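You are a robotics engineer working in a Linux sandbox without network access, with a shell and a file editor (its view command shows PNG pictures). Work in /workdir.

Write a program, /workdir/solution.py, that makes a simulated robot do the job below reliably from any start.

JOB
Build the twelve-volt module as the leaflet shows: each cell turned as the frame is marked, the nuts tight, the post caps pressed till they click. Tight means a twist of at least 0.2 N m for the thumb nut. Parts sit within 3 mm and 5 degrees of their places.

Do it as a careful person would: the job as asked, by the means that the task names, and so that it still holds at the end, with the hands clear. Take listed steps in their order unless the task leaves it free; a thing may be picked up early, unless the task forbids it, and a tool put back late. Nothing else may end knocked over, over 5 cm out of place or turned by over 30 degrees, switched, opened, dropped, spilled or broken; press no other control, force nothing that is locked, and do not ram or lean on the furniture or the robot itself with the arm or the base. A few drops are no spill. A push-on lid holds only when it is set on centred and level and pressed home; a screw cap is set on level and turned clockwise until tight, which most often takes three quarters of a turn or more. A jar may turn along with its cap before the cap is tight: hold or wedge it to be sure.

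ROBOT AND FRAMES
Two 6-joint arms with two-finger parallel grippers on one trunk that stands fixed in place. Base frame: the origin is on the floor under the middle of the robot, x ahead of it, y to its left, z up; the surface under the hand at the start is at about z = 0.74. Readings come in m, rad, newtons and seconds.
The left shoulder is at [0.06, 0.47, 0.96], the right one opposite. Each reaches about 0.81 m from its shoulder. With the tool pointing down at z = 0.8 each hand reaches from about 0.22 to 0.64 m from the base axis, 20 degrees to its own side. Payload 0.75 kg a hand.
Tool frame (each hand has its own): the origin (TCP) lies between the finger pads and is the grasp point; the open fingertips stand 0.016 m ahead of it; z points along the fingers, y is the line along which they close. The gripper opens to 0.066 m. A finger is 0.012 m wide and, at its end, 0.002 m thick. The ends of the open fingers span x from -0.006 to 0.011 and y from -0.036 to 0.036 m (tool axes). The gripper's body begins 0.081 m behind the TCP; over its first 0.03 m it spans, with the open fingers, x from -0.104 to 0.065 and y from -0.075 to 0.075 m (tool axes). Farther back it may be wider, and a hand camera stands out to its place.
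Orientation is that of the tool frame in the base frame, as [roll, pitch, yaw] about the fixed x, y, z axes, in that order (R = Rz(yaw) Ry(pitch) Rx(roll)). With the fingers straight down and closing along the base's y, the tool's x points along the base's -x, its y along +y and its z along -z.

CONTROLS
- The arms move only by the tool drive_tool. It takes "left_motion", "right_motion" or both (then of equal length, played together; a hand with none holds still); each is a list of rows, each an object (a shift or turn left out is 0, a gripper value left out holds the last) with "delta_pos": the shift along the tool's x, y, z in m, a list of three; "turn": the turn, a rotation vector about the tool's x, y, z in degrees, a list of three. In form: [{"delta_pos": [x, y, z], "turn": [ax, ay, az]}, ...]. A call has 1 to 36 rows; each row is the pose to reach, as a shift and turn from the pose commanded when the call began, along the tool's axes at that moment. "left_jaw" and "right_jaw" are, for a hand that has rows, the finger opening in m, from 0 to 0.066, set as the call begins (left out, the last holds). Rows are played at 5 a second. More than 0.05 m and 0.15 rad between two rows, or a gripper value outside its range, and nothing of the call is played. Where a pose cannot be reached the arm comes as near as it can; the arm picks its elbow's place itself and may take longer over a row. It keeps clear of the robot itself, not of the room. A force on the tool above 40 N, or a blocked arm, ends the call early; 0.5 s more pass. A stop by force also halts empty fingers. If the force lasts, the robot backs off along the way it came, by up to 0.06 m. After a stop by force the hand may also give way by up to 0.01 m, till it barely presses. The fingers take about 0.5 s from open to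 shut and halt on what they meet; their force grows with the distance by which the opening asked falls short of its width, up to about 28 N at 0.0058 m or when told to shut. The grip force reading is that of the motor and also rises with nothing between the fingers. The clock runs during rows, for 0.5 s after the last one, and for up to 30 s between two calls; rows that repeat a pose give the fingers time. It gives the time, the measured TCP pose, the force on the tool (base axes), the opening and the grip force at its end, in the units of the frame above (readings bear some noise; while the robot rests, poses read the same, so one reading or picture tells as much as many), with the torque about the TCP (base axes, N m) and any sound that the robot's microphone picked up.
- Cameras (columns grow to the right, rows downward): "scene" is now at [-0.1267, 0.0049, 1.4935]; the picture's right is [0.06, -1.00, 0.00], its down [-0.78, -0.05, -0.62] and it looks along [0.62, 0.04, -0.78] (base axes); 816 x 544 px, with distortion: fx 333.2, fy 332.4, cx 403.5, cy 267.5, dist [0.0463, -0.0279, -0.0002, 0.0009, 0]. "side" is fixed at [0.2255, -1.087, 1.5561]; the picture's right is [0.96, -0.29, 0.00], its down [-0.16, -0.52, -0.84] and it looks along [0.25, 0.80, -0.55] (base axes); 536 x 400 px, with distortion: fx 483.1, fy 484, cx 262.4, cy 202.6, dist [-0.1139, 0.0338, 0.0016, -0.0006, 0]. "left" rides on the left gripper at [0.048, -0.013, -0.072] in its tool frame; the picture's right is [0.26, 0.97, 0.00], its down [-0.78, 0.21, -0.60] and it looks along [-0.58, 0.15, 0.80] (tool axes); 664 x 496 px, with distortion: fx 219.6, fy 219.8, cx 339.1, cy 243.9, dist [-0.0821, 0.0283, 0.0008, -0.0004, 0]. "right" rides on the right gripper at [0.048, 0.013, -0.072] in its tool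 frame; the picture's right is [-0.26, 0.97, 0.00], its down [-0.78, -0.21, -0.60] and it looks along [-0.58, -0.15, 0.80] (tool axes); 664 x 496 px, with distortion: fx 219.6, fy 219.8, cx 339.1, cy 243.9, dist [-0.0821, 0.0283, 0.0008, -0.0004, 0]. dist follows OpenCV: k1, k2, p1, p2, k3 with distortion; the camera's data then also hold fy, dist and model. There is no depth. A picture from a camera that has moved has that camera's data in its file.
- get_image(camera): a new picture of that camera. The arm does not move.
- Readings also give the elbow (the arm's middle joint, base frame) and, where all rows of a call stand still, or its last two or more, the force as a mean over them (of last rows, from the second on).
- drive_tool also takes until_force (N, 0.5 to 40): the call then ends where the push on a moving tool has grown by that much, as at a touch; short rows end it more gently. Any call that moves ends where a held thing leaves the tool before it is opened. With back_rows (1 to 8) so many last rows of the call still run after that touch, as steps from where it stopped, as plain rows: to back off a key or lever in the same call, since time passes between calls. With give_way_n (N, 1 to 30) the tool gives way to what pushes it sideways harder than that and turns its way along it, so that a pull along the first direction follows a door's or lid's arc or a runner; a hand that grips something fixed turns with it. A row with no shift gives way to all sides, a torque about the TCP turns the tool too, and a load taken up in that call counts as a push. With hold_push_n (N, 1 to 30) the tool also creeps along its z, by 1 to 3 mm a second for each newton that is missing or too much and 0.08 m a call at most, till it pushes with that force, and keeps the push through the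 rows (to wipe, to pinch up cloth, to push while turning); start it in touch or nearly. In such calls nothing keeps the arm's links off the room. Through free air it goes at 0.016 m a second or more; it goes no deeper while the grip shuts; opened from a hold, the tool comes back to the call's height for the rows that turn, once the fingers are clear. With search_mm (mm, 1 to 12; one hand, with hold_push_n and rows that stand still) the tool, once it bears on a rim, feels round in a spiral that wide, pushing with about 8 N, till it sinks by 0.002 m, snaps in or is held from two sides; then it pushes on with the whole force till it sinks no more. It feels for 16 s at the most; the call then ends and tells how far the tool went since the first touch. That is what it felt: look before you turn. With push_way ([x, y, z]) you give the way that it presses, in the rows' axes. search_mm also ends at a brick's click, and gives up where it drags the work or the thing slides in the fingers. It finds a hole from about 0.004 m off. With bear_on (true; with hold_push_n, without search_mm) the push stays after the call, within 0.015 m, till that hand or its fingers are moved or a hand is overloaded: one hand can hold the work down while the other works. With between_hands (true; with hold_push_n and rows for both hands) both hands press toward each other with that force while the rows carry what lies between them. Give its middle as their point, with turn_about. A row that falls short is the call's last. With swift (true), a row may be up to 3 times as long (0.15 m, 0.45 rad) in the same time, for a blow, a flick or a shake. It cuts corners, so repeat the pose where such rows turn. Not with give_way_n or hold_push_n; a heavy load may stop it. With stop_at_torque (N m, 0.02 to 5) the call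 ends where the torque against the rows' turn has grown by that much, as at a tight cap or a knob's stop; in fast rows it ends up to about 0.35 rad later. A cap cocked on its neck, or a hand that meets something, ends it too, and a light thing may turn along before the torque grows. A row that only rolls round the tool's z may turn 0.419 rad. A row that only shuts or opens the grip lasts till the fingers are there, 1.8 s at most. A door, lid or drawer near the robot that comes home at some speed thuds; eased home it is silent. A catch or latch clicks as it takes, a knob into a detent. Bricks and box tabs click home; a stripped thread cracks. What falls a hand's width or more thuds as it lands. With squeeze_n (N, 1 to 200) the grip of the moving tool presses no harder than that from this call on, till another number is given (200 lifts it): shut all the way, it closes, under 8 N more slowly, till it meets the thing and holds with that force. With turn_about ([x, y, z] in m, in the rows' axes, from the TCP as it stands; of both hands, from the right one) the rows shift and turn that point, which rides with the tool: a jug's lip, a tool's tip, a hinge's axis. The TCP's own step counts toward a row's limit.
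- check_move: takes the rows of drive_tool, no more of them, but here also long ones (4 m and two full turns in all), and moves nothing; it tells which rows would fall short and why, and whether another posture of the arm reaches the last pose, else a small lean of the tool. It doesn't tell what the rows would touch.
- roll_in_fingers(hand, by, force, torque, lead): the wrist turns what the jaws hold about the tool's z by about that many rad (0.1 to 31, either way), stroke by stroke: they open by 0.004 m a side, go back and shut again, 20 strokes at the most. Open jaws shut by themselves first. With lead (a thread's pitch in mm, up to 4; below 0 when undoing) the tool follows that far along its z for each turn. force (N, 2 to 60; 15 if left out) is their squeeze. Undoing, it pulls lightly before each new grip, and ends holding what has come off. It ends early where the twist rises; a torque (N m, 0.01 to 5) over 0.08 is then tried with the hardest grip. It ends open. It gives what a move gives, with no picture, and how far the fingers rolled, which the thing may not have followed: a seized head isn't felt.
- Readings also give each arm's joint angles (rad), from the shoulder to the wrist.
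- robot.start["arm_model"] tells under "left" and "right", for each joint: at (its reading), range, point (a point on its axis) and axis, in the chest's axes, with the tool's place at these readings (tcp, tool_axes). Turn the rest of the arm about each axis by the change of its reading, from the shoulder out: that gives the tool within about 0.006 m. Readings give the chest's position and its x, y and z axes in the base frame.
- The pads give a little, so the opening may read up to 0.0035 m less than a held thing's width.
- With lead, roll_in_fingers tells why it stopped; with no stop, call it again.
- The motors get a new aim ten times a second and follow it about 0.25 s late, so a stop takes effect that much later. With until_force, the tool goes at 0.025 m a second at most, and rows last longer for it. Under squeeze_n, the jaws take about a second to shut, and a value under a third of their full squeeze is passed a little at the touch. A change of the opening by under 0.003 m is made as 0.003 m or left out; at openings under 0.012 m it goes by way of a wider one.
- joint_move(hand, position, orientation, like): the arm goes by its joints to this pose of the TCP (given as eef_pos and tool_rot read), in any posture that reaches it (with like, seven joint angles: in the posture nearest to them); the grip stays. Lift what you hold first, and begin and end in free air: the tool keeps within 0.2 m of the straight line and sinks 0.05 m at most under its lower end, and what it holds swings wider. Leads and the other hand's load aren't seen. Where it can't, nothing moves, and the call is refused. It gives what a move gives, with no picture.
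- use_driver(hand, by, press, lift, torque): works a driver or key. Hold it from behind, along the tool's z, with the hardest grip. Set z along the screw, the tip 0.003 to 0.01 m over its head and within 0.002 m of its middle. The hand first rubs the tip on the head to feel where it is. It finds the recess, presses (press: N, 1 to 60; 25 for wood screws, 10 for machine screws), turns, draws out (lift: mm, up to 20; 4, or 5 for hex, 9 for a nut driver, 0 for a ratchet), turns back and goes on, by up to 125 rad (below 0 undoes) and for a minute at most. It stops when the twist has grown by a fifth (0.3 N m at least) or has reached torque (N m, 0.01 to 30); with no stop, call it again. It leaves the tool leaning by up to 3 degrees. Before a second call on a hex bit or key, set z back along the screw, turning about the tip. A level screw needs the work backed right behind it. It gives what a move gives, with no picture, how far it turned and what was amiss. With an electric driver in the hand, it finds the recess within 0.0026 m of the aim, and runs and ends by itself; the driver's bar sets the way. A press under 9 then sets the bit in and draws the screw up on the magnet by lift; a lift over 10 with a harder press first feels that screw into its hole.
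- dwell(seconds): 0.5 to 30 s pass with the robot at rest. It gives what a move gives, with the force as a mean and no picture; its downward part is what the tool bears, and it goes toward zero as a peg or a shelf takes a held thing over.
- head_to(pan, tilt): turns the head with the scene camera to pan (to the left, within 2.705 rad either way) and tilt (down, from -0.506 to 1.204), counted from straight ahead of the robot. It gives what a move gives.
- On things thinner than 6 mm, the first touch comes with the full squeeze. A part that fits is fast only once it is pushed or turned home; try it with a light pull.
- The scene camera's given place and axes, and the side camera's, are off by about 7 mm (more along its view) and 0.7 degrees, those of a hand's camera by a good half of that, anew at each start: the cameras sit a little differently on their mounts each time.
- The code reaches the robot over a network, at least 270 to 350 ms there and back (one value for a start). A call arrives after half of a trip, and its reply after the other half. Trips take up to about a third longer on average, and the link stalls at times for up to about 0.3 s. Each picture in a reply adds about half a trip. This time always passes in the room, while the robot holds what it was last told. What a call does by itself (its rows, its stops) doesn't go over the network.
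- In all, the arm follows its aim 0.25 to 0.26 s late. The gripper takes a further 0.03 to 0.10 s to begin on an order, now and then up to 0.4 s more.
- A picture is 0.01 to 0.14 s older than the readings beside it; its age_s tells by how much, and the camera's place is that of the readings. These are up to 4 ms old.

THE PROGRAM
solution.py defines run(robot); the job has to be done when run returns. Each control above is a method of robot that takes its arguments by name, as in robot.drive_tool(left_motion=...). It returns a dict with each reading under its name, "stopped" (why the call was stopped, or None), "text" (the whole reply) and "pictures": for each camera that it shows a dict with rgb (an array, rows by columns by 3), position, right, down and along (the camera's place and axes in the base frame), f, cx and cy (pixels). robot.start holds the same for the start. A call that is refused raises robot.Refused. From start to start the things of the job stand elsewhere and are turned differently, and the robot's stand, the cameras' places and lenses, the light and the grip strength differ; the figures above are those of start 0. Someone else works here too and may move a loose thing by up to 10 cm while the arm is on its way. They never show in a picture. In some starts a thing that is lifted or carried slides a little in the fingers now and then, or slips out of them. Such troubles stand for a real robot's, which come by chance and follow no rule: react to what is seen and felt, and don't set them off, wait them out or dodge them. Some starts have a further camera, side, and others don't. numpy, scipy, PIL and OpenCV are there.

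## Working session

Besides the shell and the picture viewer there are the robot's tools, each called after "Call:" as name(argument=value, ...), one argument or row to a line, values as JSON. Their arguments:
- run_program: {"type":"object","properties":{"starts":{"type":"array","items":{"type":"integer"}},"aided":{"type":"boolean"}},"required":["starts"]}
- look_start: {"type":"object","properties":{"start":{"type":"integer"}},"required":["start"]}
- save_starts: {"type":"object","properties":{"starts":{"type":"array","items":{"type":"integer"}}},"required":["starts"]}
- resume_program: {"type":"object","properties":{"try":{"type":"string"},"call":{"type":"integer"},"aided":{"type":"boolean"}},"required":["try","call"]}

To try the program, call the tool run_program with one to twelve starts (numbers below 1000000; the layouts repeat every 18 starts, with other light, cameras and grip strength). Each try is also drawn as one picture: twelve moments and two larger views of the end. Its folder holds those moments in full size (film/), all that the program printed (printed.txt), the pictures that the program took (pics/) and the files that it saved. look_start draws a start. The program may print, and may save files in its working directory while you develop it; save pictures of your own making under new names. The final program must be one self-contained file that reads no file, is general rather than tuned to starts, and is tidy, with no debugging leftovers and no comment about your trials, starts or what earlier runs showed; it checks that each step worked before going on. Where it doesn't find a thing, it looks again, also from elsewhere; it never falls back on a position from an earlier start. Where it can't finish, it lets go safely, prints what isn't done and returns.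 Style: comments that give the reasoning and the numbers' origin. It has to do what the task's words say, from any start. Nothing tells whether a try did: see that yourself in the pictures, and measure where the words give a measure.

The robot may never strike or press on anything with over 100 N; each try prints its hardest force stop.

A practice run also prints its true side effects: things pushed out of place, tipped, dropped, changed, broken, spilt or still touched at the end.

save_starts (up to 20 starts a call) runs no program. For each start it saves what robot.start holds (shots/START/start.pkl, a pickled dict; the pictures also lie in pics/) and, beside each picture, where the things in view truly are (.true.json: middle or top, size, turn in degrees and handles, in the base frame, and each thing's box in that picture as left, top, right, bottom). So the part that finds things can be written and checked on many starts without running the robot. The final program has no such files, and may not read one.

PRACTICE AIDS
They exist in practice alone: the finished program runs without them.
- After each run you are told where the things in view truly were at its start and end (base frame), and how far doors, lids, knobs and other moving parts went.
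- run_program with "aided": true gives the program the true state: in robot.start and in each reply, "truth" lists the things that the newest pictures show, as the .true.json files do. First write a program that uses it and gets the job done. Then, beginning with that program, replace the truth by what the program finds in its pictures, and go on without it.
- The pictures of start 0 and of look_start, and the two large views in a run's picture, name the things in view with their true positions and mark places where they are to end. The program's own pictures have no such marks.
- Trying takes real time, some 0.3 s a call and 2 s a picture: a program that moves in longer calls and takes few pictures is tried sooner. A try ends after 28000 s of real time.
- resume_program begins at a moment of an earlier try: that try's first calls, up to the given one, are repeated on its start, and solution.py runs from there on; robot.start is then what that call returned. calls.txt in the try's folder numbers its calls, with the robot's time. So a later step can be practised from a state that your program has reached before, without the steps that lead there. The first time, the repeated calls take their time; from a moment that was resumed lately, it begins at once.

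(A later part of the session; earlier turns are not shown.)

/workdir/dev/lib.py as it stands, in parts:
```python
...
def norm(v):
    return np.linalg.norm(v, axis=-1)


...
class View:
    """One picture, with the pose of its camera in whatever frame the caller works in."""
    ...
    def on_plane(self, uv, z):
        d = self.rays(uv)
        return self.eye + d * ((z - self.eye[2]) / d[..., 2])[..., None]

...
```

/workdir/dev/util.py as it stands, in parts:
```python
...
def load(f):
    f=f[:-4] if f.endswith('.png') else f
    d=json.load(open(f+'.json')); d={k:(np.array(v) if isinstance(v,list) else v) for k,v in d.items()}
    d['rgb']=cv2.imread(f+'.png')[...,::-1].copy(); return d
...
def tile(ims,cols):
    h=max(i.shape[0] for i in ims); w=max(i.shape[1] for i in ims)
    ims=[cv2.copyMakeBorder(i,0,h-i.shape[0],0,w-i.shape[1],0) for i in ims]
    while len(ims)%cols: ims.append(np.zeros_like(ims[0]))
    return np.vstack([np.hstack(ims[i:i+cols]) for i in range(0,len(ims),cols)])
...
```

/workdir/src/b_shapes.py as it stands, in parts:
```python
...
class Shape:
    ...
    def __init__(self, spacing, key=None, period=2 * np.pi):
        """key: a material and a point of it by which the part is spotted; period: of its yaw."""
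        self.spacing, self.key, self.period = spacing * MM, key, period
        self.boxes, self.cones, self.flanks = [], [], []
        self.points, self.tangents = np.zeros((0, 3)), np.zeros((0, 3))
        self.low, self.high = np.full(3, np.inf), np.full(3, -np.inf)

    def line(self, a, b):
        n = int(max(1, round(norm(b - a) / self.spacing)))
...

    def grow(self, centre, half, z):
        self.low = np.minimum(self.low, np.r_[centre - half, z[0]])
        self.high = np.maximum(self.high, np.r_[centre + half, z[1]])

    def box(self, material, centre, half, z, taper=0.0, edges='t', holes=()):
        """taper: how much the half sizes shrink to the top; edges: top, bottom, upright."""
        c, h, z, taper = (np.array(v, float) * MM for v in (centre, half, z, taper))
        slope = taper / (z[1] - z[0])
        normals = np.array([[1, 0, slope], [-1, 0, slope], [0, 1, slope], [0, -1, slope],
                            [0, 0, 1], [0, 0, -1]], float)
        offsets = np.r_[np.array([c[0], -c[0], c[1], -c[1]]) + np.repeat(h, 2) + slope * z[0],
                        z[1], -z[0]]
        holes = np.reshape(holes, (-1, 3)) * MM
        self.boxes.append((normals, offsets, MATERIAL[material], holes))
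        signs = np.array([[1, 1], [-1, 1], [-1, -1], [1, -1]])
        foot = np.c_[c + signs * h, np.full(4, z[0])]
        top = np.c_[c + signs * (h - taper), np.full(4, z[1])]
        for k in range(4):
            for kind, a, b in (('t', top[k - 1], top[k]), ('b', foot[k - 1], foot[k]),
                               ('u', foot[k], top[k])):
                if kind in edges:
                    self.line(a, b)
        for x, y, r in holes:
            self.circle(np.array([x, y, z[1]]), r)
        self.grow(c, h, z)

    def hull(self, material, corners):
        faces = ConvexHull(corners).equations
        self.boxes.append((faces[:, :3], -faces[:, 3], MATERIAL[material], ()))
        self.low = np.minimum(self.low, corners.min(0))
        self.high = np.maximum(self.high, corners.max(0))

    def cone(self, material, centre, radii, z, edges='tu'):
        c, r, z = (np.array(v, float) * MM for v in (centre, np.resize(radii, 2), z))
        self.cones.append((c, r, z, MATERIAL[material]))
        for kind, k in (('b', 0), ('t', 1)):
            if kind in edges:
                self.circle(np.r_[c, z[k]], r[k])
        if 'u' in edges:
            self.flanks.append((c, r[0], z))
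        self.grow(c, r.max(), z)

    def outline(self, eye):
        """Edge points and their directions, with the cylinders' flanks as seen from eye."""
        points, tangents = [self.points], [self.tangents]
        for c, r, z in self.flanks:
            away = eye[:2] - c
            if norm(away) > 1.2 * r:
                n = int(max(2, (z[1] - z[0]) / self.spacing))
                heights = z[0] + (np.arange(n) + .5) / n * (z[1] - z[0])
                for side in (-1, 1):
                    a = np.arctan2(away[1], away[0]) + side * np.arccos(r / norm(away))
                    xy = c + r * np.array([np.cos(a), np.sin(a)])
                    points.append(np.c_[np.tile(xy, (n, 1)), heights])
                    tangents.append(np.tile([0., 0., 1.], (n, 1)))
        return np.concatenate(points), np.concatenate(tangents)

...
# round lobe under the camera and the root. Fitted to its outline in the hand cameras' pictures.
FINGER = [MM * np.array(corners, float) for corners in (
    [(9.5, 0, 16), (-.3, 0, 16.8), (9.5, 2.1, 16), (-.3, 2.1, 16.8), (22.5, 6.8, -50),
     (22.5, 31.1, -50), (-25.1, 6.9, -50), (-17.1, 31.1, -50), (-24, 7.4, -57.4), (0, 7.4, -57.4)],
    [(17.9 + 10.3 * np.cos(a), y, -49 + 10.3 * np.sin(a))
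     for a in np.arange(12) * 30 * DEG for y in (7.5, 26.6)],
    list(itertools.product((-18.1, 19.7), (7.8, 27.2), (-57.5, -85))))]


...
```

```bash
cd /workdir && cat dev/base0.py dev/exp1.py dev/t2.py dev/t3.py dev/util.py dev/viz.py dev/logs.py
```

```text
import numpy as np, cv2, pickle, time
from scipy.spatial.transform import Rotation as Rot

def rpy(r): return Rot.from_euler('xyz', r).as_matrix()
def down(yaw=0.0, pitch=0.0):
    # yaw: deg about base z; pitch: deg, fingers lean forward
    R0=np.diag([-1.,1.,-1.])
    return Rot.from_euler('z',yaw,degrees=True).as_matrix()@Rot.from_euler('y',-pitch,degrees=True).as_matrix()@R0
class Arm:
    def __init__(s, robot, name):
        s.robot=robot; s.n=name; s.last=robot.start
        s.p=np.array(robot.start[name+'_eef_pos']); s.R=rpy(robot.start[name+'_tool_rot'])
    def rows(s,p,R,step=0.04,ang=0.13):
        d=s.R.T@(np.array(p)-s.p); rv=Rot.from_matrix(s.R.T@R).as_rotvec()
        n=int(max(1,np.ceil(np.linalg.norm(d)/step),np.ceil(np.linalg.norm(rv)/ang)))
        return [dict(delta_pos=(d*k/n).tolist(),turn=np.degrees(rv*k/n).tolist()) for k in range(1,n+1)]
    def go(s,p,R=None,jaw=None,step=0.04,hold=0,**kw):
        R=s.R if R is None else R
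        rows=s.rows(p,R,step); rows+= [rows[-1]]*hold
        a={s.n+'_motion':rows}
        if jaw is not None: a[s.n+'_jaw']=jaw
        r=s.robot.drive_tool(**a,**kw)
        s.p=np.array(p,float); s.R=R; s.last=r
        return r
UP,FORE,HAND,OFF=np.hypot(.3,.0595),.3,.1998,np.arctan2(.0595,.3)
def sh(n): return np.array([.06,.47 if n=='left' else -.47,.96])
def wrist_r(n,p,R): return np.linalg.norm(np.array(p)-HAND*R[:,2]-sh(n))
def tr(r,name): return [t for t in r['truth'] if name in t['name']]
def mk(robot):
    L=Arm(robot,'left'); R=Arm(robot,'right')
    def go(A,p,yaw,pitch,pic=True,what='frame',hold=2,**kw):
        Q=down(yaw,pitch); w=wrist_r(A.n,p,Q)
        if w>0.6: print('skip',p,w); return
        r=A.go(p,Q,hold=hold,**kw)
        print(A.n,np.round(p,4),'w %.3f'%w,r[A.n+'_eef_pos'],r[A.n+'_tool_rot'],'F',r[A.n+'_force'],r[A.n+'_moment'],r[A.n+'_width'],r['stopped'],r['time'])
        if pic:
            r2=robot.get_image(camera=A.n if pic is True else pic); print('   ',[(t['centre'],t['yaw'],t['tilt']) for t in tr(r2,what)])
        return r
    return L,R,go
def Rz(a): c,s=np.cos(a),np.sin(a); return np.array([[c,-s,0],[s,c,0],[0,0,1.]])
def Ry(a): c,s=np.cos(a),np.sin(a); return np.array([[c,0,s],[0,1,0],[-s,0,c]])
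def fk(n,q):
    # q: 6 joints with all vertical axes counted about +z
    A=Rz(q[0])@Ry(q[1]); B=A@Ry(q[2]); R=B@Rz(q[3])@Ry(q[4])@Rz(q[5])
    return sh(n)+A@[.0595,0,.3]+B@[0,0,.3]+HAND*R[:,2],R
def ik(n,p,R):
    w=np.array(p)-HAND*R[:,2]-sh(n); q0=np.arctan2(w[1],w[0]); r=np.hypot(w[0],w[1]); d=np.linalg.norm(w)
    e=np.arccos(np.clip((d*d-UP*UP-FORE*FORE)/(2*UP*FORE),-1,1))
    q1=np.arctan2(r,w[2])-np.arctan2(FORE*np.sin(e),UP+FORE*np.cos(e))-OFF; q2=e+OFF
    M=(Rz(q0)@Ry(q1+q2)).T@R
    return np.array([q0,q1,q2,np.arctan2(M[1,2],M[0,2]),np.arccos(np.clip(M[2,2],-1,1)),np.arctan2(M[2,1],-M[2,0])])
def qread(n,r):
    q=np.array(r[n+'_joint angles'])[[0,1,3,4,5,6]]
    return q*([-1,1,1,-1,1,-1] if n=='left' else 1)
def run(robot):
    L,R,go=mk(robot); log=[]; rng=np.random.default_rng(1)
    F=tr(robot.start,'frame')[0]['centre']
    def keep(A,r,tag,qc,pic=True):
        e=dict(tag=tag,cam=A.n,qc=qc,drive={k:v for k,v in r.items() if k not in('pictures','truth')})
        if pic:
            g=robot.get_image(camera=A.n); e['pic']=g['pictures'][A.n]; e['truth']=g.get('truth')
        log.append(e)
    def jm(A,p,Q):
        r=robot.joint_move(hand=A.n,position=list(p),orientation=Rot.from_matrix(Q).as_euler('xyz').tolist()); A.p=np.array(p,float); A.R=Q
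        print('joint_move',p,r['text'][:600]); return r
    jm(L,[.25,.55,1.05],down()); jm(R,[.25,-.55,1.05],down())
    for A,s in((L,1),(R,-1)):
        for j in(.045,.024,.066):
            r=A.go([.36,s*.3,.93],down(0,-10),jaw=j,hold=2); keep(A,r,'jaw',ik(A.n,A.p,A.R))
        for x,y,z in [(.43,.07,.86),(.40,.03,.90)]:
            for yaw in (0,-40,-80,-40,0,40,80):
                r=A.go([x,s*y,z],down(s*yaw,0),hold=2); keep(A,r,'roll',ik(A.n,A.p,A.R))
        for x,y,z,yaw,pitch in[(.46,.14,.92,-75,0),(.52,.08,.90,-40,25),(.54,.03,.88,-15,45),(.36,-.03,.88,0,20),(.32,.3,.93,-50,0),(.55,.15,.92,-90,20),(.5,.25,.95,-70,-10)]:
            r=A.go([x,s*y,z],down(s*yaw,pitch),hold=2); keep(A,r,'pose',ik(A.n,A.p,A.R))
        if s==1:
            r=A.go([.41,.09,.87],down(-15,0),hold=2); q0=ik(A.n,A.p,A.R); keep(A,r,'step',q0)
            q=q0.copy()
            for k in range(60):
                if k%6==0: d=rng.choice([-1,1],6)*np.array([.003,.011,.006,.003,.003,.003]); d=np.where(np.abs(q-q0)>2*np.abs(d),-np.sign(q-q0)*np.abs(d),d)
                q=q+d*rng.uniform(.2,1.8,6); p,Q=fk(A.n,q); r=A.go(p,Q,hold=1); keep(A,r,'step',q,pic=k%2==1)
            for k in range(4): r=robot.dwell(seconds=2); keep(A,r,'dwell',q,pic=k==3)
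        jm(A,[.25,s*.55,1.05],down())
    pickle.dump(log,open('log.pkl','wb'))
from logs import *; from lib import *; from viz import *; import pickle
NOM={'left':pose(rot(np.array([-31.14,-23.97,72.47])*DEG),[.0483,-.013,-.0726]),'right':pose(rot(np.array([-25.66,-33.41,100.82])*DEG),[.0483,.013,-.0726])}
def fingers(w): return [(SHAPES['finger -'],upright(0,-w/2,0)),(SHAPES['finger +'],upright(0,w/2,0))]
def calib(items,c,ims=None):
    T=np.eye(4); C=np.diag(np.array([.004,.004,.004,.007,.007,.007])**2); out=[]
    for pic,w in items:
        v=View(pic,NOM[c]); f=refine(v,T,fingers(w),C,spans=(24,12,5,2) if not out else (5,2)); T,C=f.T,f.covariance; out.append(round(f.support,2))
        if ims is not None: v.hide_fingers(T,w); ims.append(overlay(v,[f],1.2,box=(60,150,660,496)))
    return inv(T)@NOM[c],out,C
if __name__=='__main__':
  p,mt,keys=pickle.load(open('finger2.pkl','rb')); ims=[]
  for (s,c),m in zip(keys,mt):
    J=[l for l in readlog(f'007_start{s}') if l['tag']=='jaw' and l['cam']==c]
    M,o,C=calib([(J[k]['pic'],J[k]['drive'][c+'_width']) for k in (0,1,3)],c,ims if s==1 else None)
    M2=nudged(NOM[c],m*[1e-3,1e-3,1e-3,DEG,DEG,DEG])
    print(s,c,difference(M,NOM[c])*[1e3,1e3,1e3,57,57,57],o,(inv(M2)@M)[:3,3]*0+(M@inv(M2))[:3,3]*1e3,np.sqrt(np.diag(C))[:3]*1e3)
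  cv2.imwrite('../pics/m.png',tile(ims,2))
from logs import *; from lib import *; from viz import *; import time
KIND={'module frame':'frame','red-post cell':'red-post cell','two-stud cell':'cell','black-post cell':'black-post cell','sleeved copper link':'link','thumb nut':'nut','red post cap':'red cap','black post cap':'black cap'}
def tpose(t):
    k=KIND[t['name']]; y=t['yaw']+(90 if k in('frame','link') else -90)
    return k,upright(*t['centre'][:2],t['foot_top_z'][0],y*DEG)
if __name__=='__main__':
  for s in (1,2,3,5,8,13):
    v=View(readlog(f'007_start{s}')[0]['pic']); T=[tpose(t) for t in truth(s)]; print('start',s)
    for k,n in (('frame',1),('cell',4),('link',3),('nut',6),('red cap',1),('black cap',1)):
        t0=time.time(); b=spot(v,SHAPES[k],np.array([.5,0,.74]),1,count=n+2,floor='tray' if k=='nut' else 'mat'); o=''
        for sc,P in b:
            d,y=min((norm(P[:2,3]-Q[:2,3]),wrap(yaw_of(P)-yaw_of(Q),SHAPES[k].period or 1e-9)) for kk,Q in T if k in kk)
            o+=' %.2f(%d,%d)'%(sc,d*1e3,y/DEG)
        print('  %-9s %.2fs'%(k,time.time()-t0),o)
import json,cv2,numpy as np,glob
np.set_printoptions(precision=4,suppress=True,linewidth=180)
def load(f):
    f=f[:-4] if f.endswith('.png') else f
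    d=json.load(open(f+'.json')); d={k:(np.array(v) if isinstance(v,list) else v) for k,v in d.items()}
    d['rgb']=cv2.imread(f+'.png')[...,::-1].copy(); return d
def crop(im,x0,y0,x1,y1,s,grid=20,flip=False):
    c=cv2.resize(np.ascontiguousarray(im[y0:y1,x0:x1,::-1]),None,fx=s,fy=s,interpolation=cv2.INTER_CUBIC)
    if grid:
        for x in range(-(-x0//grid)*grid,x1,grid):
            X=int((x-x0+.5)*s); cv2.line(c,(X,0),(X,8),(0,0,255),1); cv2.putText(c,str(x),(X-12,20),0,0.4,(0,0,255),1)
            for y in range(-(-y0//grid)*grid,y1,grid): cv2.circle(c,(X,int((y-y0+.5)*s)),1,(0,0,255),-1)
        for y in range(-(-y0//grid)*grid,y1,grid):
            Y=int((y-y0+.5)*s); cv2.putText(c,str(y),(0,Y+4),0,0.4,(0,0,255),1)
    return c
def tile(ims,cols):
    h=max(i.shape[0] for i in ims); w=max(i.shape[1] for i in ims)
    ims=[cv2.copyMakeBorder(i,0,h-i.shape[0],0,w-i.shape[1],0) for i in ims]
    while len(ims)%cols: ims.append(np.zeros_like(ims[0]))
    return np.vstack([np.hstack(ims[i:i+cols]) for i in range(0,len(ims),cols)])
from scipy.spatial.transform import Rotation as Rot
from scipy.optimize import least_squares
def proj(pic,Pc):
    Pc=np.atleast_2d(Pc); x=Pc[:,0]/Pc[:,2]; y=Pc[:,1]/Pc[:,2]; k1,k2,p1,p2,k3=pic['dist']; r=x*x+y*y; g=1+r*(k1+r*(k2+r*k3))
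    return np.c_[pic['f']*(x*g+2*p1*x*y+p2*(r+2*x*x))+pic['cx'],pic['fy']*(y*g+p1*(r+2*y*y)+2*p2*x*y)+pic['cy']]
def camR(pic):
    return Rot.from_matrix(np.c_[pic['right'],pic['down'],pic['along']]).as_matrix()
def ortho(pic,z=.74,x0=.15,x1=.95,y0=-.8,y1=.8,res=.004):
    xs=np.arange(x1,x0,-res); ys=np.arange(y1,y0,-res); X,Y=np.meshgrid(xs,ys,indexing='ij')
    P=np.stack([X,Y,np.full_like(X,z)],-1).reshape(-1,3)
    uv=proj(pic,(P-pic['position'])@camR(pic)).reshape(*X.shape,2).astype('f4')
    return cv2.remap(pic['rgb'],uv[...,0],uv[...,1],cv2.INTER_LINEAR)
def truth(s):
    T={}
    for f in glob.glob(f'/workdir/shots/{s}/pics/*.true.json'):
        for t in json.load(open(f))['things']: T[(t['name'],tuple(t['centre']))]=t
    return list(T.values())
import cv2,numpy as np
def overlay(view,fits,s=3,pad=15,box=None):
    pts=np.concatenate([f.debug[0] for f in fits if hasattr(f,'debug')] or [np.array([[330,240.]])])
    x0,y0=np.maximum(pts.min(0)-pad,0).astype(int); x1,y1=np.minimum(pts.max(0)+pad,view.size).astype(int)
    if box: x0,y0,x1,y1=box
    if s>20: s=s/max(x1-x0,y1-y0)
    im=view.rgb[y0:y1,x0:x1,::-1].copy(); h=view.hidden[y0:y1,x0:x1]>0; im[h]=im[h]*.7+np.array([60,0,40])
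    im=cv2.resize(im,None,fx=s,fy=s,interpolation=cv2.INTER_CUBIC)
    for f in fits:
        if not hasattr(f,'debug'): continue
        for p,c in zip(f.debug[0],f.debug[1]):
            q=tuple(np.round(((p-[x0,y0]+.5)*s-.5)*8).astype(int))
            cv2.circle(im,q,18,(0,0,0) if c else (255,0,255),-1,cv2.LINE_AA,3); cv2.circle(im,q,8,(255,255,255) if c else (255,0,255),-1,cv2.LINE_AA,3)
    return im
from util import *; import pickle,re,os
def readlog(run):
    log=pickle.load(open(f'/workdir/runs/{run}/log.pkl','rb'))
    fs=sorted(glob.glob(f'/workdir/runs/{run}/pics/*.png'))[-len(log):]
    out=[]
    for l,f in zip(log,fs):
        p=load(f); out.append(dict(tag=l[0],cam=l[1],reply=l[2],pic=p,drive=l[4],file=f))
    return out
```

View /workdir/start0/pics/000_scene.png

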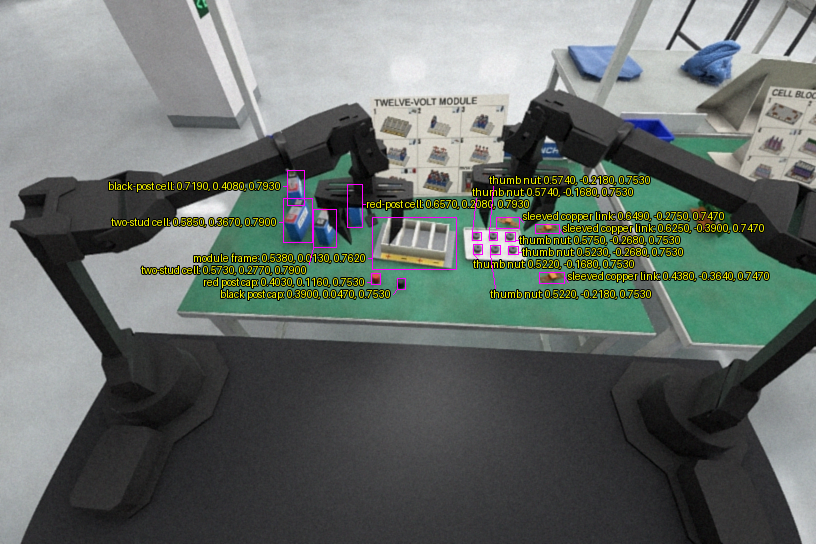

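```bash
cd /workdir && ls runs/006_start0/pics | head -30; ls pics; cat summ.py; python3 -c "
import pickle
d=pickle.load(open('shots/0/start.pkl','rb'))
print(d.keys())
print(d['text'][:1500])
"; cat shots/0/pics/000_scene.true.json | head -c 2500
```

```text
000_left.json
000_left.png
000_right.json
000_right.png
000_scene.json
000_scene.png
000_side.json
000_side.png
003_left.json
003_left.png
006_left.json
006_left.png
008_left.json
008_left.png
011_left.json
011_left.png
013_left.json
013_left.png
015_left.json
015_left.png
018_left.json
018_left.png
020_left.json
020_left.png
023_left.json
023_left.png
025_left.json
025_left.png
027_left.json
027_left.png
all0.png
all1.png
m.png
m2.png
m3.png
import json,glob,pickle,numpy as np,cv2
for s in range(18):
    T={}
    for f in glob.glob(f'shots/{s}/pics/*.true.json'):
        for t in json.load(open(f))['things']:
            T[(t['name'],tuple(t['centre']))]=t
    d=pickle.load(open(f'shots/{s}/start.pkl','rb'))
    print('start',s,d['left_eef_pos'],d['right_eef_pos'],d['head pan, tilt'],list(d['pictures']))
    short={'module frame':'F','red-post cell':'Cr','two-stud cell':'C','black-post cell':'Cb','sleeved copper link':'L','thumb nut':'n','red post cap':'kr','black post cap':'kb'}
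    print('   ',' '.join(f"{short.get(k[0],k[0])}({t['centre'][0]:.2f},{t['centre'][1]:.2f},{t['yaw']:.0f})" for k,t in sorted(T.items())), 'z',set(t['foot_top_z'][0] for t in T.values()), set(tuple(t['size']) for t in T.values()) if s<2 else '')
ims=[]
for s in range(18):
    im=cv2.imread(f'shots/{s}/pics/000_scene.png')[60:360,160:680]
    cv2.putText(im,str(s),(5,25),0,0.9,(0,0,255),2)
    ims.append(im)
for k in range(2):
    cv2.imwrite(f'pics/all{k}.png',np.vstack([np.hstack(ims[9*k+3*i:9*k+3*i+3]) for i in range(3)]))
dict_keys(['stopped', 'text', 'time', 'left_eef_pos', 'left_tool_rot', 'left_force', 'left_moment', 'left_width', 'left_gripper_force', 'left_joint angles', 'left_elbow', 'right_eef_pos', 'right_tool_rot', 'right_force', 'right_moment', 'right_width', 'right_gripper_force', 'right_joint angles', 'right_elbow', 'chest position', 'chest axes', 'head pan, tilt', 'pictures', 'arm_model'])
time: 0.0
left_eef_pos: [0.2759, 0.089, 1.0602]
left_tool_rot: [3.131, -0.007, 3.14]
left_force: [-0.4, -0.2, 0.8]
left_moment: [-0.02, 0.02, 0.03]
left_width: 0.066
left_gripper_force: 0.0
left_joint angles: [1.054, 0.286, 0.0, 1.187, 0.002, 1.681, 1.052]
left_elbow: [0.1299, 0.3458, 1.2312]
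right_eef_pos: [0.3191, -0.1531, 1.065]
right_tool_rot: [-3.131, -0.009, -3.138]
right_force: [-0.3, -0.2, -0.9]
right_moment: [0.04, -0.05, -0.01]
right_width: 0.066
right_gripper_force: 0.0
right_joint angles: [0.885, 0.182, 0.0, 1.321, 0.002, 1.651, 0.881]
right_elbow: [0.1311, -0.383, 1.2439]
chest position: [0.0, -0.0, 0.9599]
chest axes: [[1.0, 0.0, 0.0], [0.0, 1.0, 0.0], [0.0, 0.0, 1.0]]
head pan, tilt: [0.059, 0.902]
{"time_s": 0.0, "things": [{"name": "module frame", "centre": [0.538, 0.013, 0.762], "size": [0.23, 0.146, 0.045], "yaw": -97.0, "tilt": 0, "foot_top_z": [0.74, 0.785], "box": [372, 217, 456, 269]}, {"name": "red-post cell", "centre": [0.657, 0.208, 0.793], "size": [0.034, 0.1, 0.107], "yaw": -78.0, "tilt": 0, "foot_top_z": [0.74, 0.847], "box": [347, 184, 362, 227]}, {"name": "two-stud cell", "centre": [0.573, 0.277, 0.79], "size": [0.034, 0.1, 0.1], "yaw": 82.0, "tilt": 0, "foot_top_z": [0.74, 0.839], "box": [313, 209, 336, 247]}, {"name": "two-stud cell", "centre": [0.585, 0.367, 0.79], "size": [0.034, 0.1, 0.1], "yaw": -96.0, "tilt": 0, "foot_top_z": [0.74, 0.839], "box": [283, 198, 312, 242]}, {"name": "black-post cell", "centre": [0.719, 0.408, 0.793], "size": [0.034, 0.1, 0.107], "yaw": -74.0, "tilt": 0, "foot_top_z": [0.74, 0.847], "box": [287, 170, 304, 205]}, {"name": "sleeved copper link", "centre": [0.649, -0.275, 0.747], "size": [0.066, 0.019, 0.014], "yaw": -112.0, "tilt": 0, "foot_top_z": [0.74, 0.754], "box": [496, 217, 519, 228]}, {"name": "sleeved copper link", "centre": [0.625, -0.39, 0.747], "size": [0.066, 0.019, 0.014], "yaw": -76.0, "tilt": 0, "foot_top_z": [0.74, 0.754], "box": [535, 224, 559, 233]}, {"name": "sleeved copper link", "centre": [0.438, -0.364, 0.747], "size": [0.066, 0.019, 0.014], "yaw": -71.0, "tilt": 0, "foot_top_z":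 [0.74, 0.754], "box": [539, 272, 564, 283]}, {"name": "thumb nut", "centre": [0.522, -0.168, 0.753], "size": [0.025, 0.024, 0.018], "yaw": -89.0, "tilt": 0, "foot_top_z": [0.744, 0.762], "box": [473, 244, 482, 254]}, {"name": "thumb nut", "centre": [0.522, -0.218, 0.753], "size": [0.025, 0.024, 0.018], "yaw": -89.0, "tilt": 0, "foot_top_z": [0.744, 0.762], "box": [490, 245, 500, 254]}, {"name": "thumb nut", "centre": [0.523, -0.268, 0.753], "size": [0.025, 0.024, 0.018], "yaw": -89.0, "tilt": 0, "foot_top_z": [0.744, 0.762], "box": [508, 246, 518, 254]}, {"name": "thumb nut", "centre": [0.574, -0.168, 0.753], "size": [0.025, 0.024, 0.018], "yaw": -89.0, "tilt": 0, "foot_top_z": [0.744, 0.762], "box": [472, 232, 481, 240]}, {"name": "thumb nut", "centre": [0.574, -0.218, 0.753], "size": [0.025, 0.024, 0.018], "yaw": -89.0, "tilt": 0, "foot_top_z": [0.744, 0.762], "box": [489, 232, 497, 240]}, {"name": "thumb nut", "centre": [0.575, -0.268, 0.753], "size": [0.025, 0.024, 0.018], "yaw": -89.0, "tilt": 0, "foot_top_z": [0.744, 0.762], "box": [505, 232, 515, 241]}, {"name": "red post cap", "centre": [0.403, 
```

```bash
cd /workdir/dev && ls ../runs/006_start0/pics/*.png | xargs -n1 basename | tr '\n' ' ' && python3 -c "
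from util import *
fs=['027_left','056_left','075_right','085_right']
import os
al=sorted(glob.glob('../runs/006_start0/pics/*.png'))
def near(n,c): return min([f for f in al if c in f],key=lambda f:abs(int(os.path.basename(f)[:3])-n))
ims=[cv2.imread(near(int(f[:3]),f[4:])) for f in fs]
cv2.imwrite('../pics/m.png',tile(ims,2))
"; cat tune.py
```

```text
000_left.png 000_right.png 000_scene.png 000_side.png 003_left.png 006_left.png 008_left.png 011_left.png 013_left.png 015_left.png 018_left.png 020_left.png 023_left.png 025_left.png 027_left.png 030_left.png 032_left.png 035_left.png 037_left.png 039_left.png 042_left.png 044_left.png 047_left.png 049_left.png 052_left.png 054_left.png 056_left.png 059_left.png 061_left.png 064_left.png 066_right.png 069_right.png 071_right.png 074_right.png 076_right.png 079_right.png 081_right.png 084_right.png 086_right.png 089_right.png 092_right.png 094_right.png 097_right.png 098_scene.png 100_scene.png from util import *; from lib import *
def tune(make,p0,sig,items,iters=4,spread=(.005,.005,.005,.03,.03,.03),minsup=.6,verbose=True):
    """items: list of [view,T,others,floor]; make(params dict)->Shape"""
    names=list(p0); p=np.array([p0[n] for n in names],float); pr=p.copy(); sg=np.array([sig.get(n,2.) for n in names]); n=len(p)
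    for it in range(iters):
        S=make(**dict(zip(names,p))); Ss=[make(**dict(zip(names,p+1e-4*np.eye(n)[j]))) for j in range(n)]
        A=np.diag(sg**-2.); b=-(p-pr)/sg**2; sup=[]; rms=[]
        for item in items:
            v,T,others,floor=item[:4]; f=refine(v,T,[(S,np.eye(4))],item[4] if len(item)>4 else spread,others,floor,spans=(3,2,2),prior=item[5] if len(item)>5 else None); item[1]=f.T; sup.append(f.support)
            if f.support<minsup: continue
            _,close,aim,pts,ac,w=f.debug; eye=apply(inv(f.T),v.eye); loc=S.outline(eye)[0]
            idx=np.argmin(norm(apply(f.T,loc)[None]-pts[:,None]),1); P=apply(f.T,loc[idx]); uv=v.project(P); r=((aim-uv)*ac).sum(1); w=w*close*min(1,60/len(w))/.3**2
            Jp=np.stack([((v.project(apply(f.T,s.outline(eye)[0][idx]))-uv)*ac).sum(1)/1e-4 if len(s.outline(eye)[0])==len(loc) else 0*r for s in Ss],1)
            Jt=np.stack([((v.project(apply(nudged(f.T,1e-6*e),loc[idx]))-uv)*ac).sum(1)/1e-6 for e in np.eye(6)],1)
            sp=np.array(item[4] if len(item)>4 else spread); off=difference(f.T,item[5]) if len(item)>5 else np.zeros(6)
            Htt=(Jt.T*w)@Jt+np.diag(sp**-2.); Hpt=(Jp.T*w)@Jt; K=Hpt@np.linalg.inv(Htt)
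            A+=(Jp.T*w)@Jp-K@Hpt.T; b+=(Jp.T*w)@r-K@((Jt.T*w)@r-off/sp**2); rms.append(np.sqrt((w*r*r).sum()/w.sum()))
        p=p+np.linalg.solve(A,b)
        if verbose: print(it,'support %.3f rms %.3f n %d'%(np.mean(sup),np.mean(rms),len(rms)))
    print(' '.join('%s=%.2f(%.2f)'%t for t in zip(names,p,np.sqrt(np.diag(np.linalg.inv(A))))))
    return dict(zip(names,p))
```

View /workdir/pics/m.png

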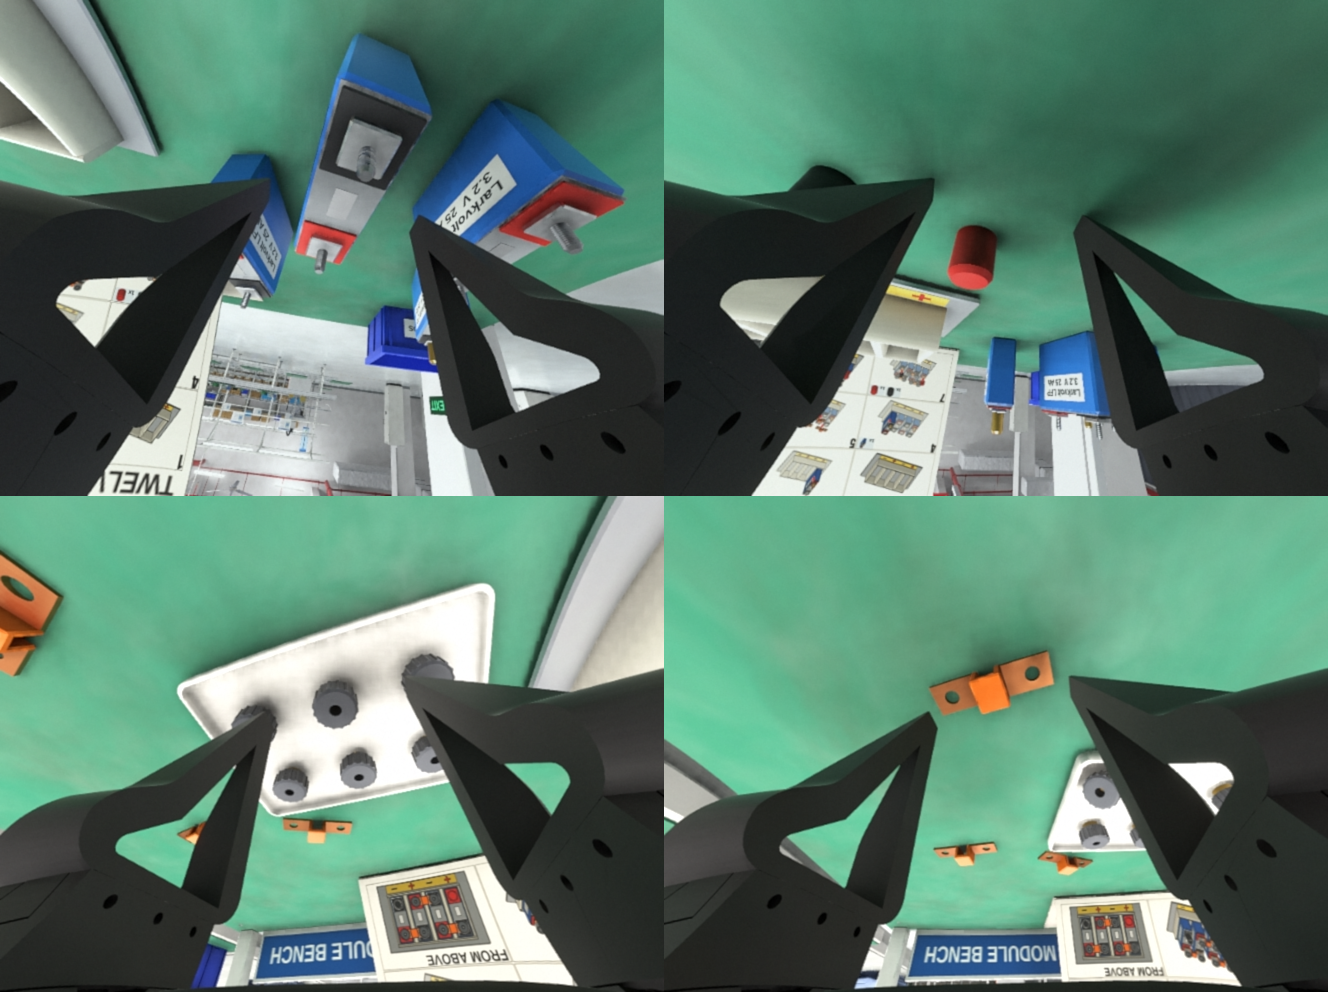

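```bash
cd /workdir/dev && sed -n 1,60p t4.py && python3 - <<'E'
from util import *; from lib import *
for f in ('074_right','076_right'):
    v=View(load('../runs/006_start0/pics/'+f))
    if f=='074_right':
        for name,uv,z in (('c1',(176,192),.748),('c2',(494,86),.748),('c3',(272,320),.748),('n1',(335,214),.762),('n2',(290,290),.762),('n3',(358,276),.762)):
            print(name,v.on_plane(np.array(uv),z))
E
```

```text
from t3 import *; from t2 import NOM,calib; import pickle,sys
# fit everything in view near its true place; gather colours
def fit_all(v,things,hand,kinds=None):
    out=[]
    for i,(k,T) in enumerate(things):
        if kinds and k not in kinds: continue
        sh=SHAPES[k]; c=apply(T,(sh.low+sh.high)/2); uv=v.project(c)
        if not v.shows(uv) or (hand and norm(c-v.eye)>(.32 if k=='frame' else .24)): continue
        b=spot(v,sh,T[:3,3],.022,yaw_of(T),8*DEG,1)
        if not b: continue
        f=refine(v,b[0][1],[(sh,np.eye(4))],[.006,.006,.006 if hand else .002,.04 if hand else .005,.04 if hand else .005,.1],spans=(10,6,3,2) if hand else (3,2,2),floor='tray' if k=='nut' else 'mat')
        f.kind=k; f.coarse=b[0][0]; out.append(f)
    return out
def colours(v,fits,acc):
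    for f in fits:
        if f.support<.5: continue
        uv=f.debug[0]; x0,y0=np.maximum(uv.min(0),0).astype(int); x1,y1=np.minimum(uv.max(0),v.size-1).astype(int)
        U=np.stack(np.meshgrid(np.arange(x0,x1),np.arange(y0,y1)),-1); sh=SHAPES[f.kind]
        t,m,z=sh.cast(apply(inv(f.T),v.eye),v.rays(U.reshape(-1,2))@f.T[:3,:3]); lab=np.where(np.isfinite(t),m*2+(z<.5)+1,0).reshape(U.shape[:2]).astype('u1')
        code=colour_codes(v)[y0:y1,x0:x1]; rgb=np.stack([code>>10,code>>5&31,code&31],-1)*8+4
        k=np.ones((3,3),'u1') if v.size[0]==664 else np.ones((1,1),'u1'); ok=(cv2.erode(lab,k)==cv2.dilate(lab,k))&(v.hidden[y0:y1,x0:x1]==0)
        for l in np.unique(lab[ok]):
            if l and (lab[ok]==l).sum()>3: acc.setdefault((list(COLOURS)[(l-1)//2],(l-1)%2),[]).append(np.median(rgb[ok&(lab==l)],0))
def report(acc):
    for k in sorted(acc):
        a=np.array(acc[k]); t=tones(a); print(k,len(a),np.median(a,0).astype(int),COLOURS[k[0]][k[1]],'tones',np.median(t,0).round(2),'sd',(np.diff(np.percentile(t,[16,84],axis=0),axis=0)[0]/2).round(2))
if __name__=='__main__':
  acc={}; ims=[]
  for s in (1,2,3,5,8,13):
    v=View(readlog(f'007_start{s}')[0]['pic']); F=fit_all(v,[tpose(t) for t in truth(s)],False); colours(v,F,acc)
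    print(s,' '.join('%s %.2f/%.2f'%(f.kind[:5],f.support,resemblance(v,SHAPES[f.kind],f.T[:3,:3],f.T[None,:3,3])[0]) for f in F))
  report(acc); acc={}
  for s in (1,2,3,5,8,13):
    L=readlog(f'007_start{s}'); things=[tpose(t) for t in truth(s)]
    for c in ('left','right'):
      J=[l for l in L if l['tag']=='jaw' and l['cam']==c]; M,_,_=calib([(J[k]['pic'],J[k]['drive'][c+'_width']) for k in (0,1,3)],c)
      for l in [l for l in L if l['cam']==c][:9]:
        tool=told_pose(l['pic'])@inv(NOM[c]); v=View(l['pic'],tool@M); v.hide_fingers(tool,l['drive'][c+'_width']); F=fit_all(v,things,True); colours(v,F,acc)
        if s==1 and len(ims)<12 and len(F)>1: ims.append(overlay(v,F,1,box=(0,0,664,400)))
  report(acc); cv2.imwrite('../pics/m.png',tile(ims,3))
c1 [ 0.4911 -0.3057  0.748 ]
c2 [ 0.4848 -0.139   0.748 ]
c3 [ 0.614  -0.3036  0.748 ]
n1 [ 0.5212 -0.2207  0.762 ]
n2 [ 0.5682 -0.2648  0.762 ]
n3 [ 0.5671 -0.2184  0.762 ]
```

```bash
cd /workdir && python3 - <<'E'
import re
p='src/b_shapes.py'; s=open(p).read()
s=s.replace("""FINGER = [MM * np.array(corners, float) for corners in (
    [(9.5, 0, 16), (-.3, 0, 16.8), (9.5, 2.1, 16), (-.3, 2.1, 16.8), (22.5, 6.8, -50),
     (22.5, 31.1, -50), (-25.1, 6.9, -50), (-17.1, 31.1, -50), (-24, 7.4, -57.4), (0, 7.4, -57.4)],
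    [(17.9 + 10.3 * np.cos(a), y, -49 + 10.3 * np.sin(a))
     for a in np.arange(12) * 30 * DEG for y in (7.5, 26.6)],
    list(itertools.product((-18.1, 19.7), (7.8, 27.2), (-57.5, -85))))]""",
"""FINGER = [MM * np.array(corners, float) for corners in (
    [(8.35, 0, 16), (-1.45, 0, 16.8), (8.35, 2.1, 16), (-1.45, 2.1, 16.8), (21.35, 6.8, -50),
     (21.35, 31.1, -50), (-26.25, 6.9, -50), (-18.25, 31.1, -50), (-25.15, 7.4, -57.4),
     (-1.15, 7.4, -57.4)],
    [(16.75 + 10.3 * np.cos(a), y, -49 + 10.3 * np.sin(a))
     for a in np.arange(12) * 30 * DEG for y in (7.5, 26.6)],
    list(itertools.product((-19.25, 18.55), (7.8, 27.2), (-57.5, -85))))]""")
s=s.replace("""        self.low, self.high = np.full(3, np.inf), np.full(3, -np.inf)
""","""        self.low, self.high = np.full(3, np.inf), np.full(3, -np.inf)
        self.blocks = np.zeros((0, 2, 3))
""")
s=s.replace("""    def grow(self, centre, half, z):
        self.low = np.minimum(self.low, np.r_[centre - half, z[0]])
        self.high = np.maximum(self.high, np.r_[centre + half, z[1]])
""","""    def grow(self, low, high):
        self.blocks = np.r_[self.blocks, [[low, high]]]
        self.low, self.high = np.minimum(self.low, low), np.maximum(self.high, high)
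""")
s=s.replace("        self.grow(c, h, z)\n","        self.grow(np.r_[c - h, z[0]], np.r_[c + h, z[1]])\n")
s=s.replace("""        self.low = np.minimum(self.low, corners.min(0))
        self.high = np.maximum(self.high, corners.max(0))
""","        self.grow(corners.min(0), corners.max(0))\n")
s=s.replace("        self.grow(c, r.max(), z)\n","        self.grow(np.r_[c - r.max(), z[0]], np.r_[c + r.max(), z[1]])\n")
s=s.replace("""    def outline(self, eye):""","""    def gap(self, points, enough):
        \"\"\"The least distance from these points to the part (below 0 inside), up to enough.\"\"\"
        points = points[((points > self.low - enough) & (points < self.high + enough)).all(1)]
        out = np.maximum(self.blocks[:, 0] - points[:, None], points[:, None] - self.blocks[:, 1])
        return (norm(np.maximum(out, 0)) + np.minimum(out.max(2), 0)).min(initial=enough)

    def outline(self, eye):""")
open(p,'w').write(s)
E
python3 - <<'E'
import pickle,numpy as np
np.set_printoptions(precision=4,suppress=True,linewidth=200)
d=pickle.load(open('/workdir/shots/0/start.pkl','rb'))
print(d['arm_model']['left'])
L=pickle.load(open('/workdir/runs/008_start1/log.pkl','rb'))
print(L[5]['drive'].keys()); print(L[5]['drive']['text'][:900]); print(L[5]['pic'].keys())
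E
cat runs/005_start0/printed.txt | cut -c1-260 | tail -30
```

```text
{'at': [1.05488, 0.28693, 0.0, 1.18717, 0.0014, 1.68093, 1.05331], 'range': [[-3.05433, 3.05433], [-1.81514, 1.22173], [0.0, 0.0], [0.03491, 3.10669], [-3.05433, 3.05433], [-1.8326, 2.19911], [-3.05433, 3.05433]], 'point': [[0.06, 0.47, -0.048], [0.06, 0.47, 0.0], [0.06, 0.47, 0.0], [0.1301, 0.3465, 0.2709], [0.2283, 0.1733, 0.2902], [0.2774, 0.0867, 0.2999], [0.2766, 0.0879, 0.1951]], 'axis': [[0.0, 0.0, -1.0], [0.8698, 0.4933, 0.0], [0.0, 0.0, 0.0], [0.8698, 0.4933, 0.0], [-0.491, 0.8658, -0.0966], [0.8699, 0.4932, -0.0013], [0.0077, -0.011, 0.9999]], 'slides': [False, False, False, False, False, False, False], 'tcp': [0.2759, 0.0889, 0.1001], 'tool_axes': [[-1.0, 0.0009, 0.007], [0.001, 0.9999, 0.011], [-0.007, 0.011, -0.9999]]}
dict_keys(['stopped', 'text', 'time', 'left_eef_pos', 'left_tool_rot', 'left_force', 'left_mean force', 'left_moment', 'left_width', 'left_gripper_force', 'left_joint angles', 'left_elbow', 'right_eef_pos', 'right_tool_rot', 'right_force', 'right_mean force', 'right_moment', 'right_width', 'right_gripper_force', 'right_joint angles', 'right_elbow', "left joints allow a turn about the tool's z of", 'chest position', 'chest axes', 'head pan, tilt'])
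time: 21.6
left_eef_pos: [0.4289, 0.073, 0.8518]
left_tool_rot: [-3.131, -0.018, 1.75]
left_force: [-11.1, 11.8, -0.1]
left_mean force: [-8.52, 9.45, 0.13]
left_moment: [-0.19, -0.11, 0.02]
left_width: 0.0659
left_gripper_force: 0.0
left_joint angles: [0.822, 0.796, 0.0, 1.031, 0.0, 1.337, -0.571]
left_elbow: [0.2341, 0.282, 1.127]
right_eef_pos: [0.2512, -0.5502, 1.0451]
right_tool_rot: [3.138, -0.019, 3.14]
right_force: [4.5, -1.3, 0.9]
right_mean force: [4.03, -1.61, 0.2]
right_moment: [-0.07, -0.08, 0.0]
right_width: 0.0659
right_gripper_force: 0.0
right_joint angles: [-0.394, -0.49, 0.0, 2.087, -0.003, 1.564, -0.393]
right_elbow: [-0.022, -0.4361, 1.2528]
left joints allow a turn about the tool's z of: [2.443, -3.491]
chest position: [0.0001, -0.0002, 0.9601]
chest axes: [[1.0, 0.0, 0.0], [0.0, 1.0, 0.0], [0.0, 0.0, 1.0]]
head pan, tilt: [0.073, 0.691]
dict_keys(['position', 'right', 'down', 'along', 'f', 'cx', 'cy', 'fy', 'dist', 'model', 'age_s', 'rgb'])
j4 4 138.0 dp [ 0.1  0.3 -2.8] dq [-0.2  9.7 -7.1  1.2  5.3 -1.8] F [-1.9, -1.5, -0.4] [-0.15, 0.12, -0.01]
j4 3 139.1 dp [ 0.1 -0.1 -2.8] dq [-1.2  9.3 -6.6  2.4  5.7 -4. ] F [0.6, 0.7, 0.6] [-0.17, 0.13, -0.02]
j4 2 140.1 dp [-0.3 -0.3 -2.6] dq [-1.3 10.1 -8.4  3.4 10.4 -4.4] F [-2.9, -2.2, -0.3] [-0.18, 0.12, 0.01]
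j4 1 141.2 dp [-0.8 -0.3 -2.6] dq [-1.6  9.  -6.6  6.   9.9 -3.5] F [-1.7, -2.0, -0.1] [-0.2, 0.12, 0.0]
j4 0 142.2 dp [ 1.1  1.2 -2.6] dq [-1.5 10.1 -8.7  4.4  0.7 -2.9] F [5.2, 5.1, 2.1] [-0.11, 0.16, 0.01]
j4 -1 143.3 dp [-0.   0.1 -2.7] dq [-1.4  9.6 -7.4  4.2  6.9 -2.7] F [-3.9, -2.3, 0.1] [0.04, 0.0, -0.02]
j4 -2 144.4 dp [ 0.1  0.6 -2.7] dq [-0.4 10.4 -9.   2.9  6.6 -1.4] F [1.0, 1.0, 0.8] [-0.18, 0.11, 0.02]
j4 -3 145.4 dp [-0.5 -0.7 -2.7] dq [-0.7  9.2 -7.2  1.1 11.4 -3.1] F [-4.6, -4.7, -1.0] [-0.02, 0.12, 0.03]
j4 -2 146.4 dp [ 0.7  0.6 -2.5] dq [-0.6  9.9 -8.6  1.1  4.2 -3. ] F [-0.4, -0.2, 0.8] [-0.07, 0.17, -0.01]
j4 -1 147.5 dp [ 1.9  1.7 -2.6] dq [-0.6 10.  -8.5  1.1 -4.1 -3. ] F [5.6, 5.6, 1.3] [-0.14, 0.05, 0.05]
j4 0 148.5 dp [ 1.3  1.1 -2.8] dq [-1.  10.3 -8.3  2.1 -0.4 -3.7] F [1.0, 0.6, 0.1] [0.04, -0.11, 0.04]
joint 5
j5 1 149.6 dp [ 1.2  1.1 -2.9] dq [-0.9 10.1 -7.7  2.1 -0.9 -7.6] F [2.3, 2.0, 0.4] [0.03, -0.06, 0.08]
j5 2 150.7 dp [ 1.2  1.1 -2.9] dq [-0.9 10.1 -7.7  2.2 -0.9 -7.6] F [-1.5, -1.5, -0.6] [0.11, -0.14, 0.05]
j5 3 151.7 dp [ 1.2  1.1 -2.8] dq [-0.9 10.  -7.8  2.2 -0.7 -8.6] F [-0.3, -1.5, -0.7] [0.1, -0.12, 0.07]
j5 4 152.7 dp [ 1.2  1.2 -2.8] dq [-0.8 10.2 -8.2  2.2 -0.5 -7.5] F [1.4, 1.0, -0.3] [0.01, -0.09, 0.05]
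j5 5 153.7 dp [ 1.1  1.1 -2.9] dq [-0.7  9.2 -6.   1.9 -2.6 -8.3] F [2.0, 2.2, 0.5] [0.01, -0.05, 0.01]
j5 6 154.8 dp [ 1.1  1.1 -2.9] dq [-0.8  9.8 -7.2  2.2 -1.2 -6.5] F [-2.3, -1.7, -0.2] [0.08, -0.13, 0.03]
j5 5 155.8 dp [ 1.   1.1 -2.9] dq [-0.7  9.6 -6.7  2.2 -1.4  1.7] F [1.6, 2.7, 0.2] [0.01, -0.08, 0.02]
j5 4 156.8 dp [ 1.   1.  -2.9] dq [-0.8  9.3 -6.3  2.2 -1.6  4.5] F [1.1, 1.7, 0.3] [-0.02, -0.07, 0.01]
j5 3 157.9 dp [ 0.9  1.  -3. ] dq [-0.9 10.6 -8.1  2.8  1.   2.3] F [1.6, 2.3, -0.3] [-0.01, -0.08, -0.01]
j5 2 159.0 dp [ 0.8  0.9 -3. ] dq [-0.9 10.1 -7.3  2.7  0.6  3.3] F [1.6, 1.9, -0.3] [-0.01, -0.09, -0.02]
j5 1 160.0 dp [ 0.6  0.7 -3. ] dq [-0.9  9.1 -5.5  2.7 -0.1  4.3] F [2.0, 1.1, 0.3] [0.0, -0.06, 0.0]
j5 0 161.1 dp [ 0.6  0.7 -3. ] dq [-0.8  9.1 -5.6  2.7 -0.1  1.3] F [-1.8, -1.9, -1.1] [0.08, -0.15, -0.01]
j5 -1 162.2 dp [ 0.6  0.7 -2.9] dq [-0.7  8.3 -4.6  2.4 -1.3  3.5] F [-2.9, -1.5, -0.8] [0.1, -0.16, 0.0]
j5 -2 163.2 dp [ 0.7  0.8 -2.9] dq [-1.6  9.2 -6.1  4.7 -0.1  1.9] F [-2.9, -1.1, 0.3] [0.1, -0.18, -0.03]
j5 -3 164.3 dp [ 0.7  0.8 -2.8] dq [-1.5  8.4 -5.1  4.4 -1.3  1.1] F [-2.0, -2.0, 0.1] [0.09, -0.2, 0.01]
j5 -2 165.3 dp [ 0.8  0.8 -2.7] dq [-1.6  8.6 -5.6  4.4 -0.8 -4. ] F [-2.0, -1.4, 0.0] [0.06, -0.15, 0.0]
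j5 -1 166.3 dp [ 0.8  0.7 -2.7] dq [-1.9  9.  -6.4  4.7  0.5 -9.3] F [3.5, 3.3, 0.7] [-0.09, 0.03, 0.02]
j5 0 167.4 dp [ 0.7  0.7 -2.8] dq [ -1.7   8.8  -5.8   4.7  -0.  -10.2] F [0.7, 0.4, -0.7] [0.03, -0.09, 0.01]
```

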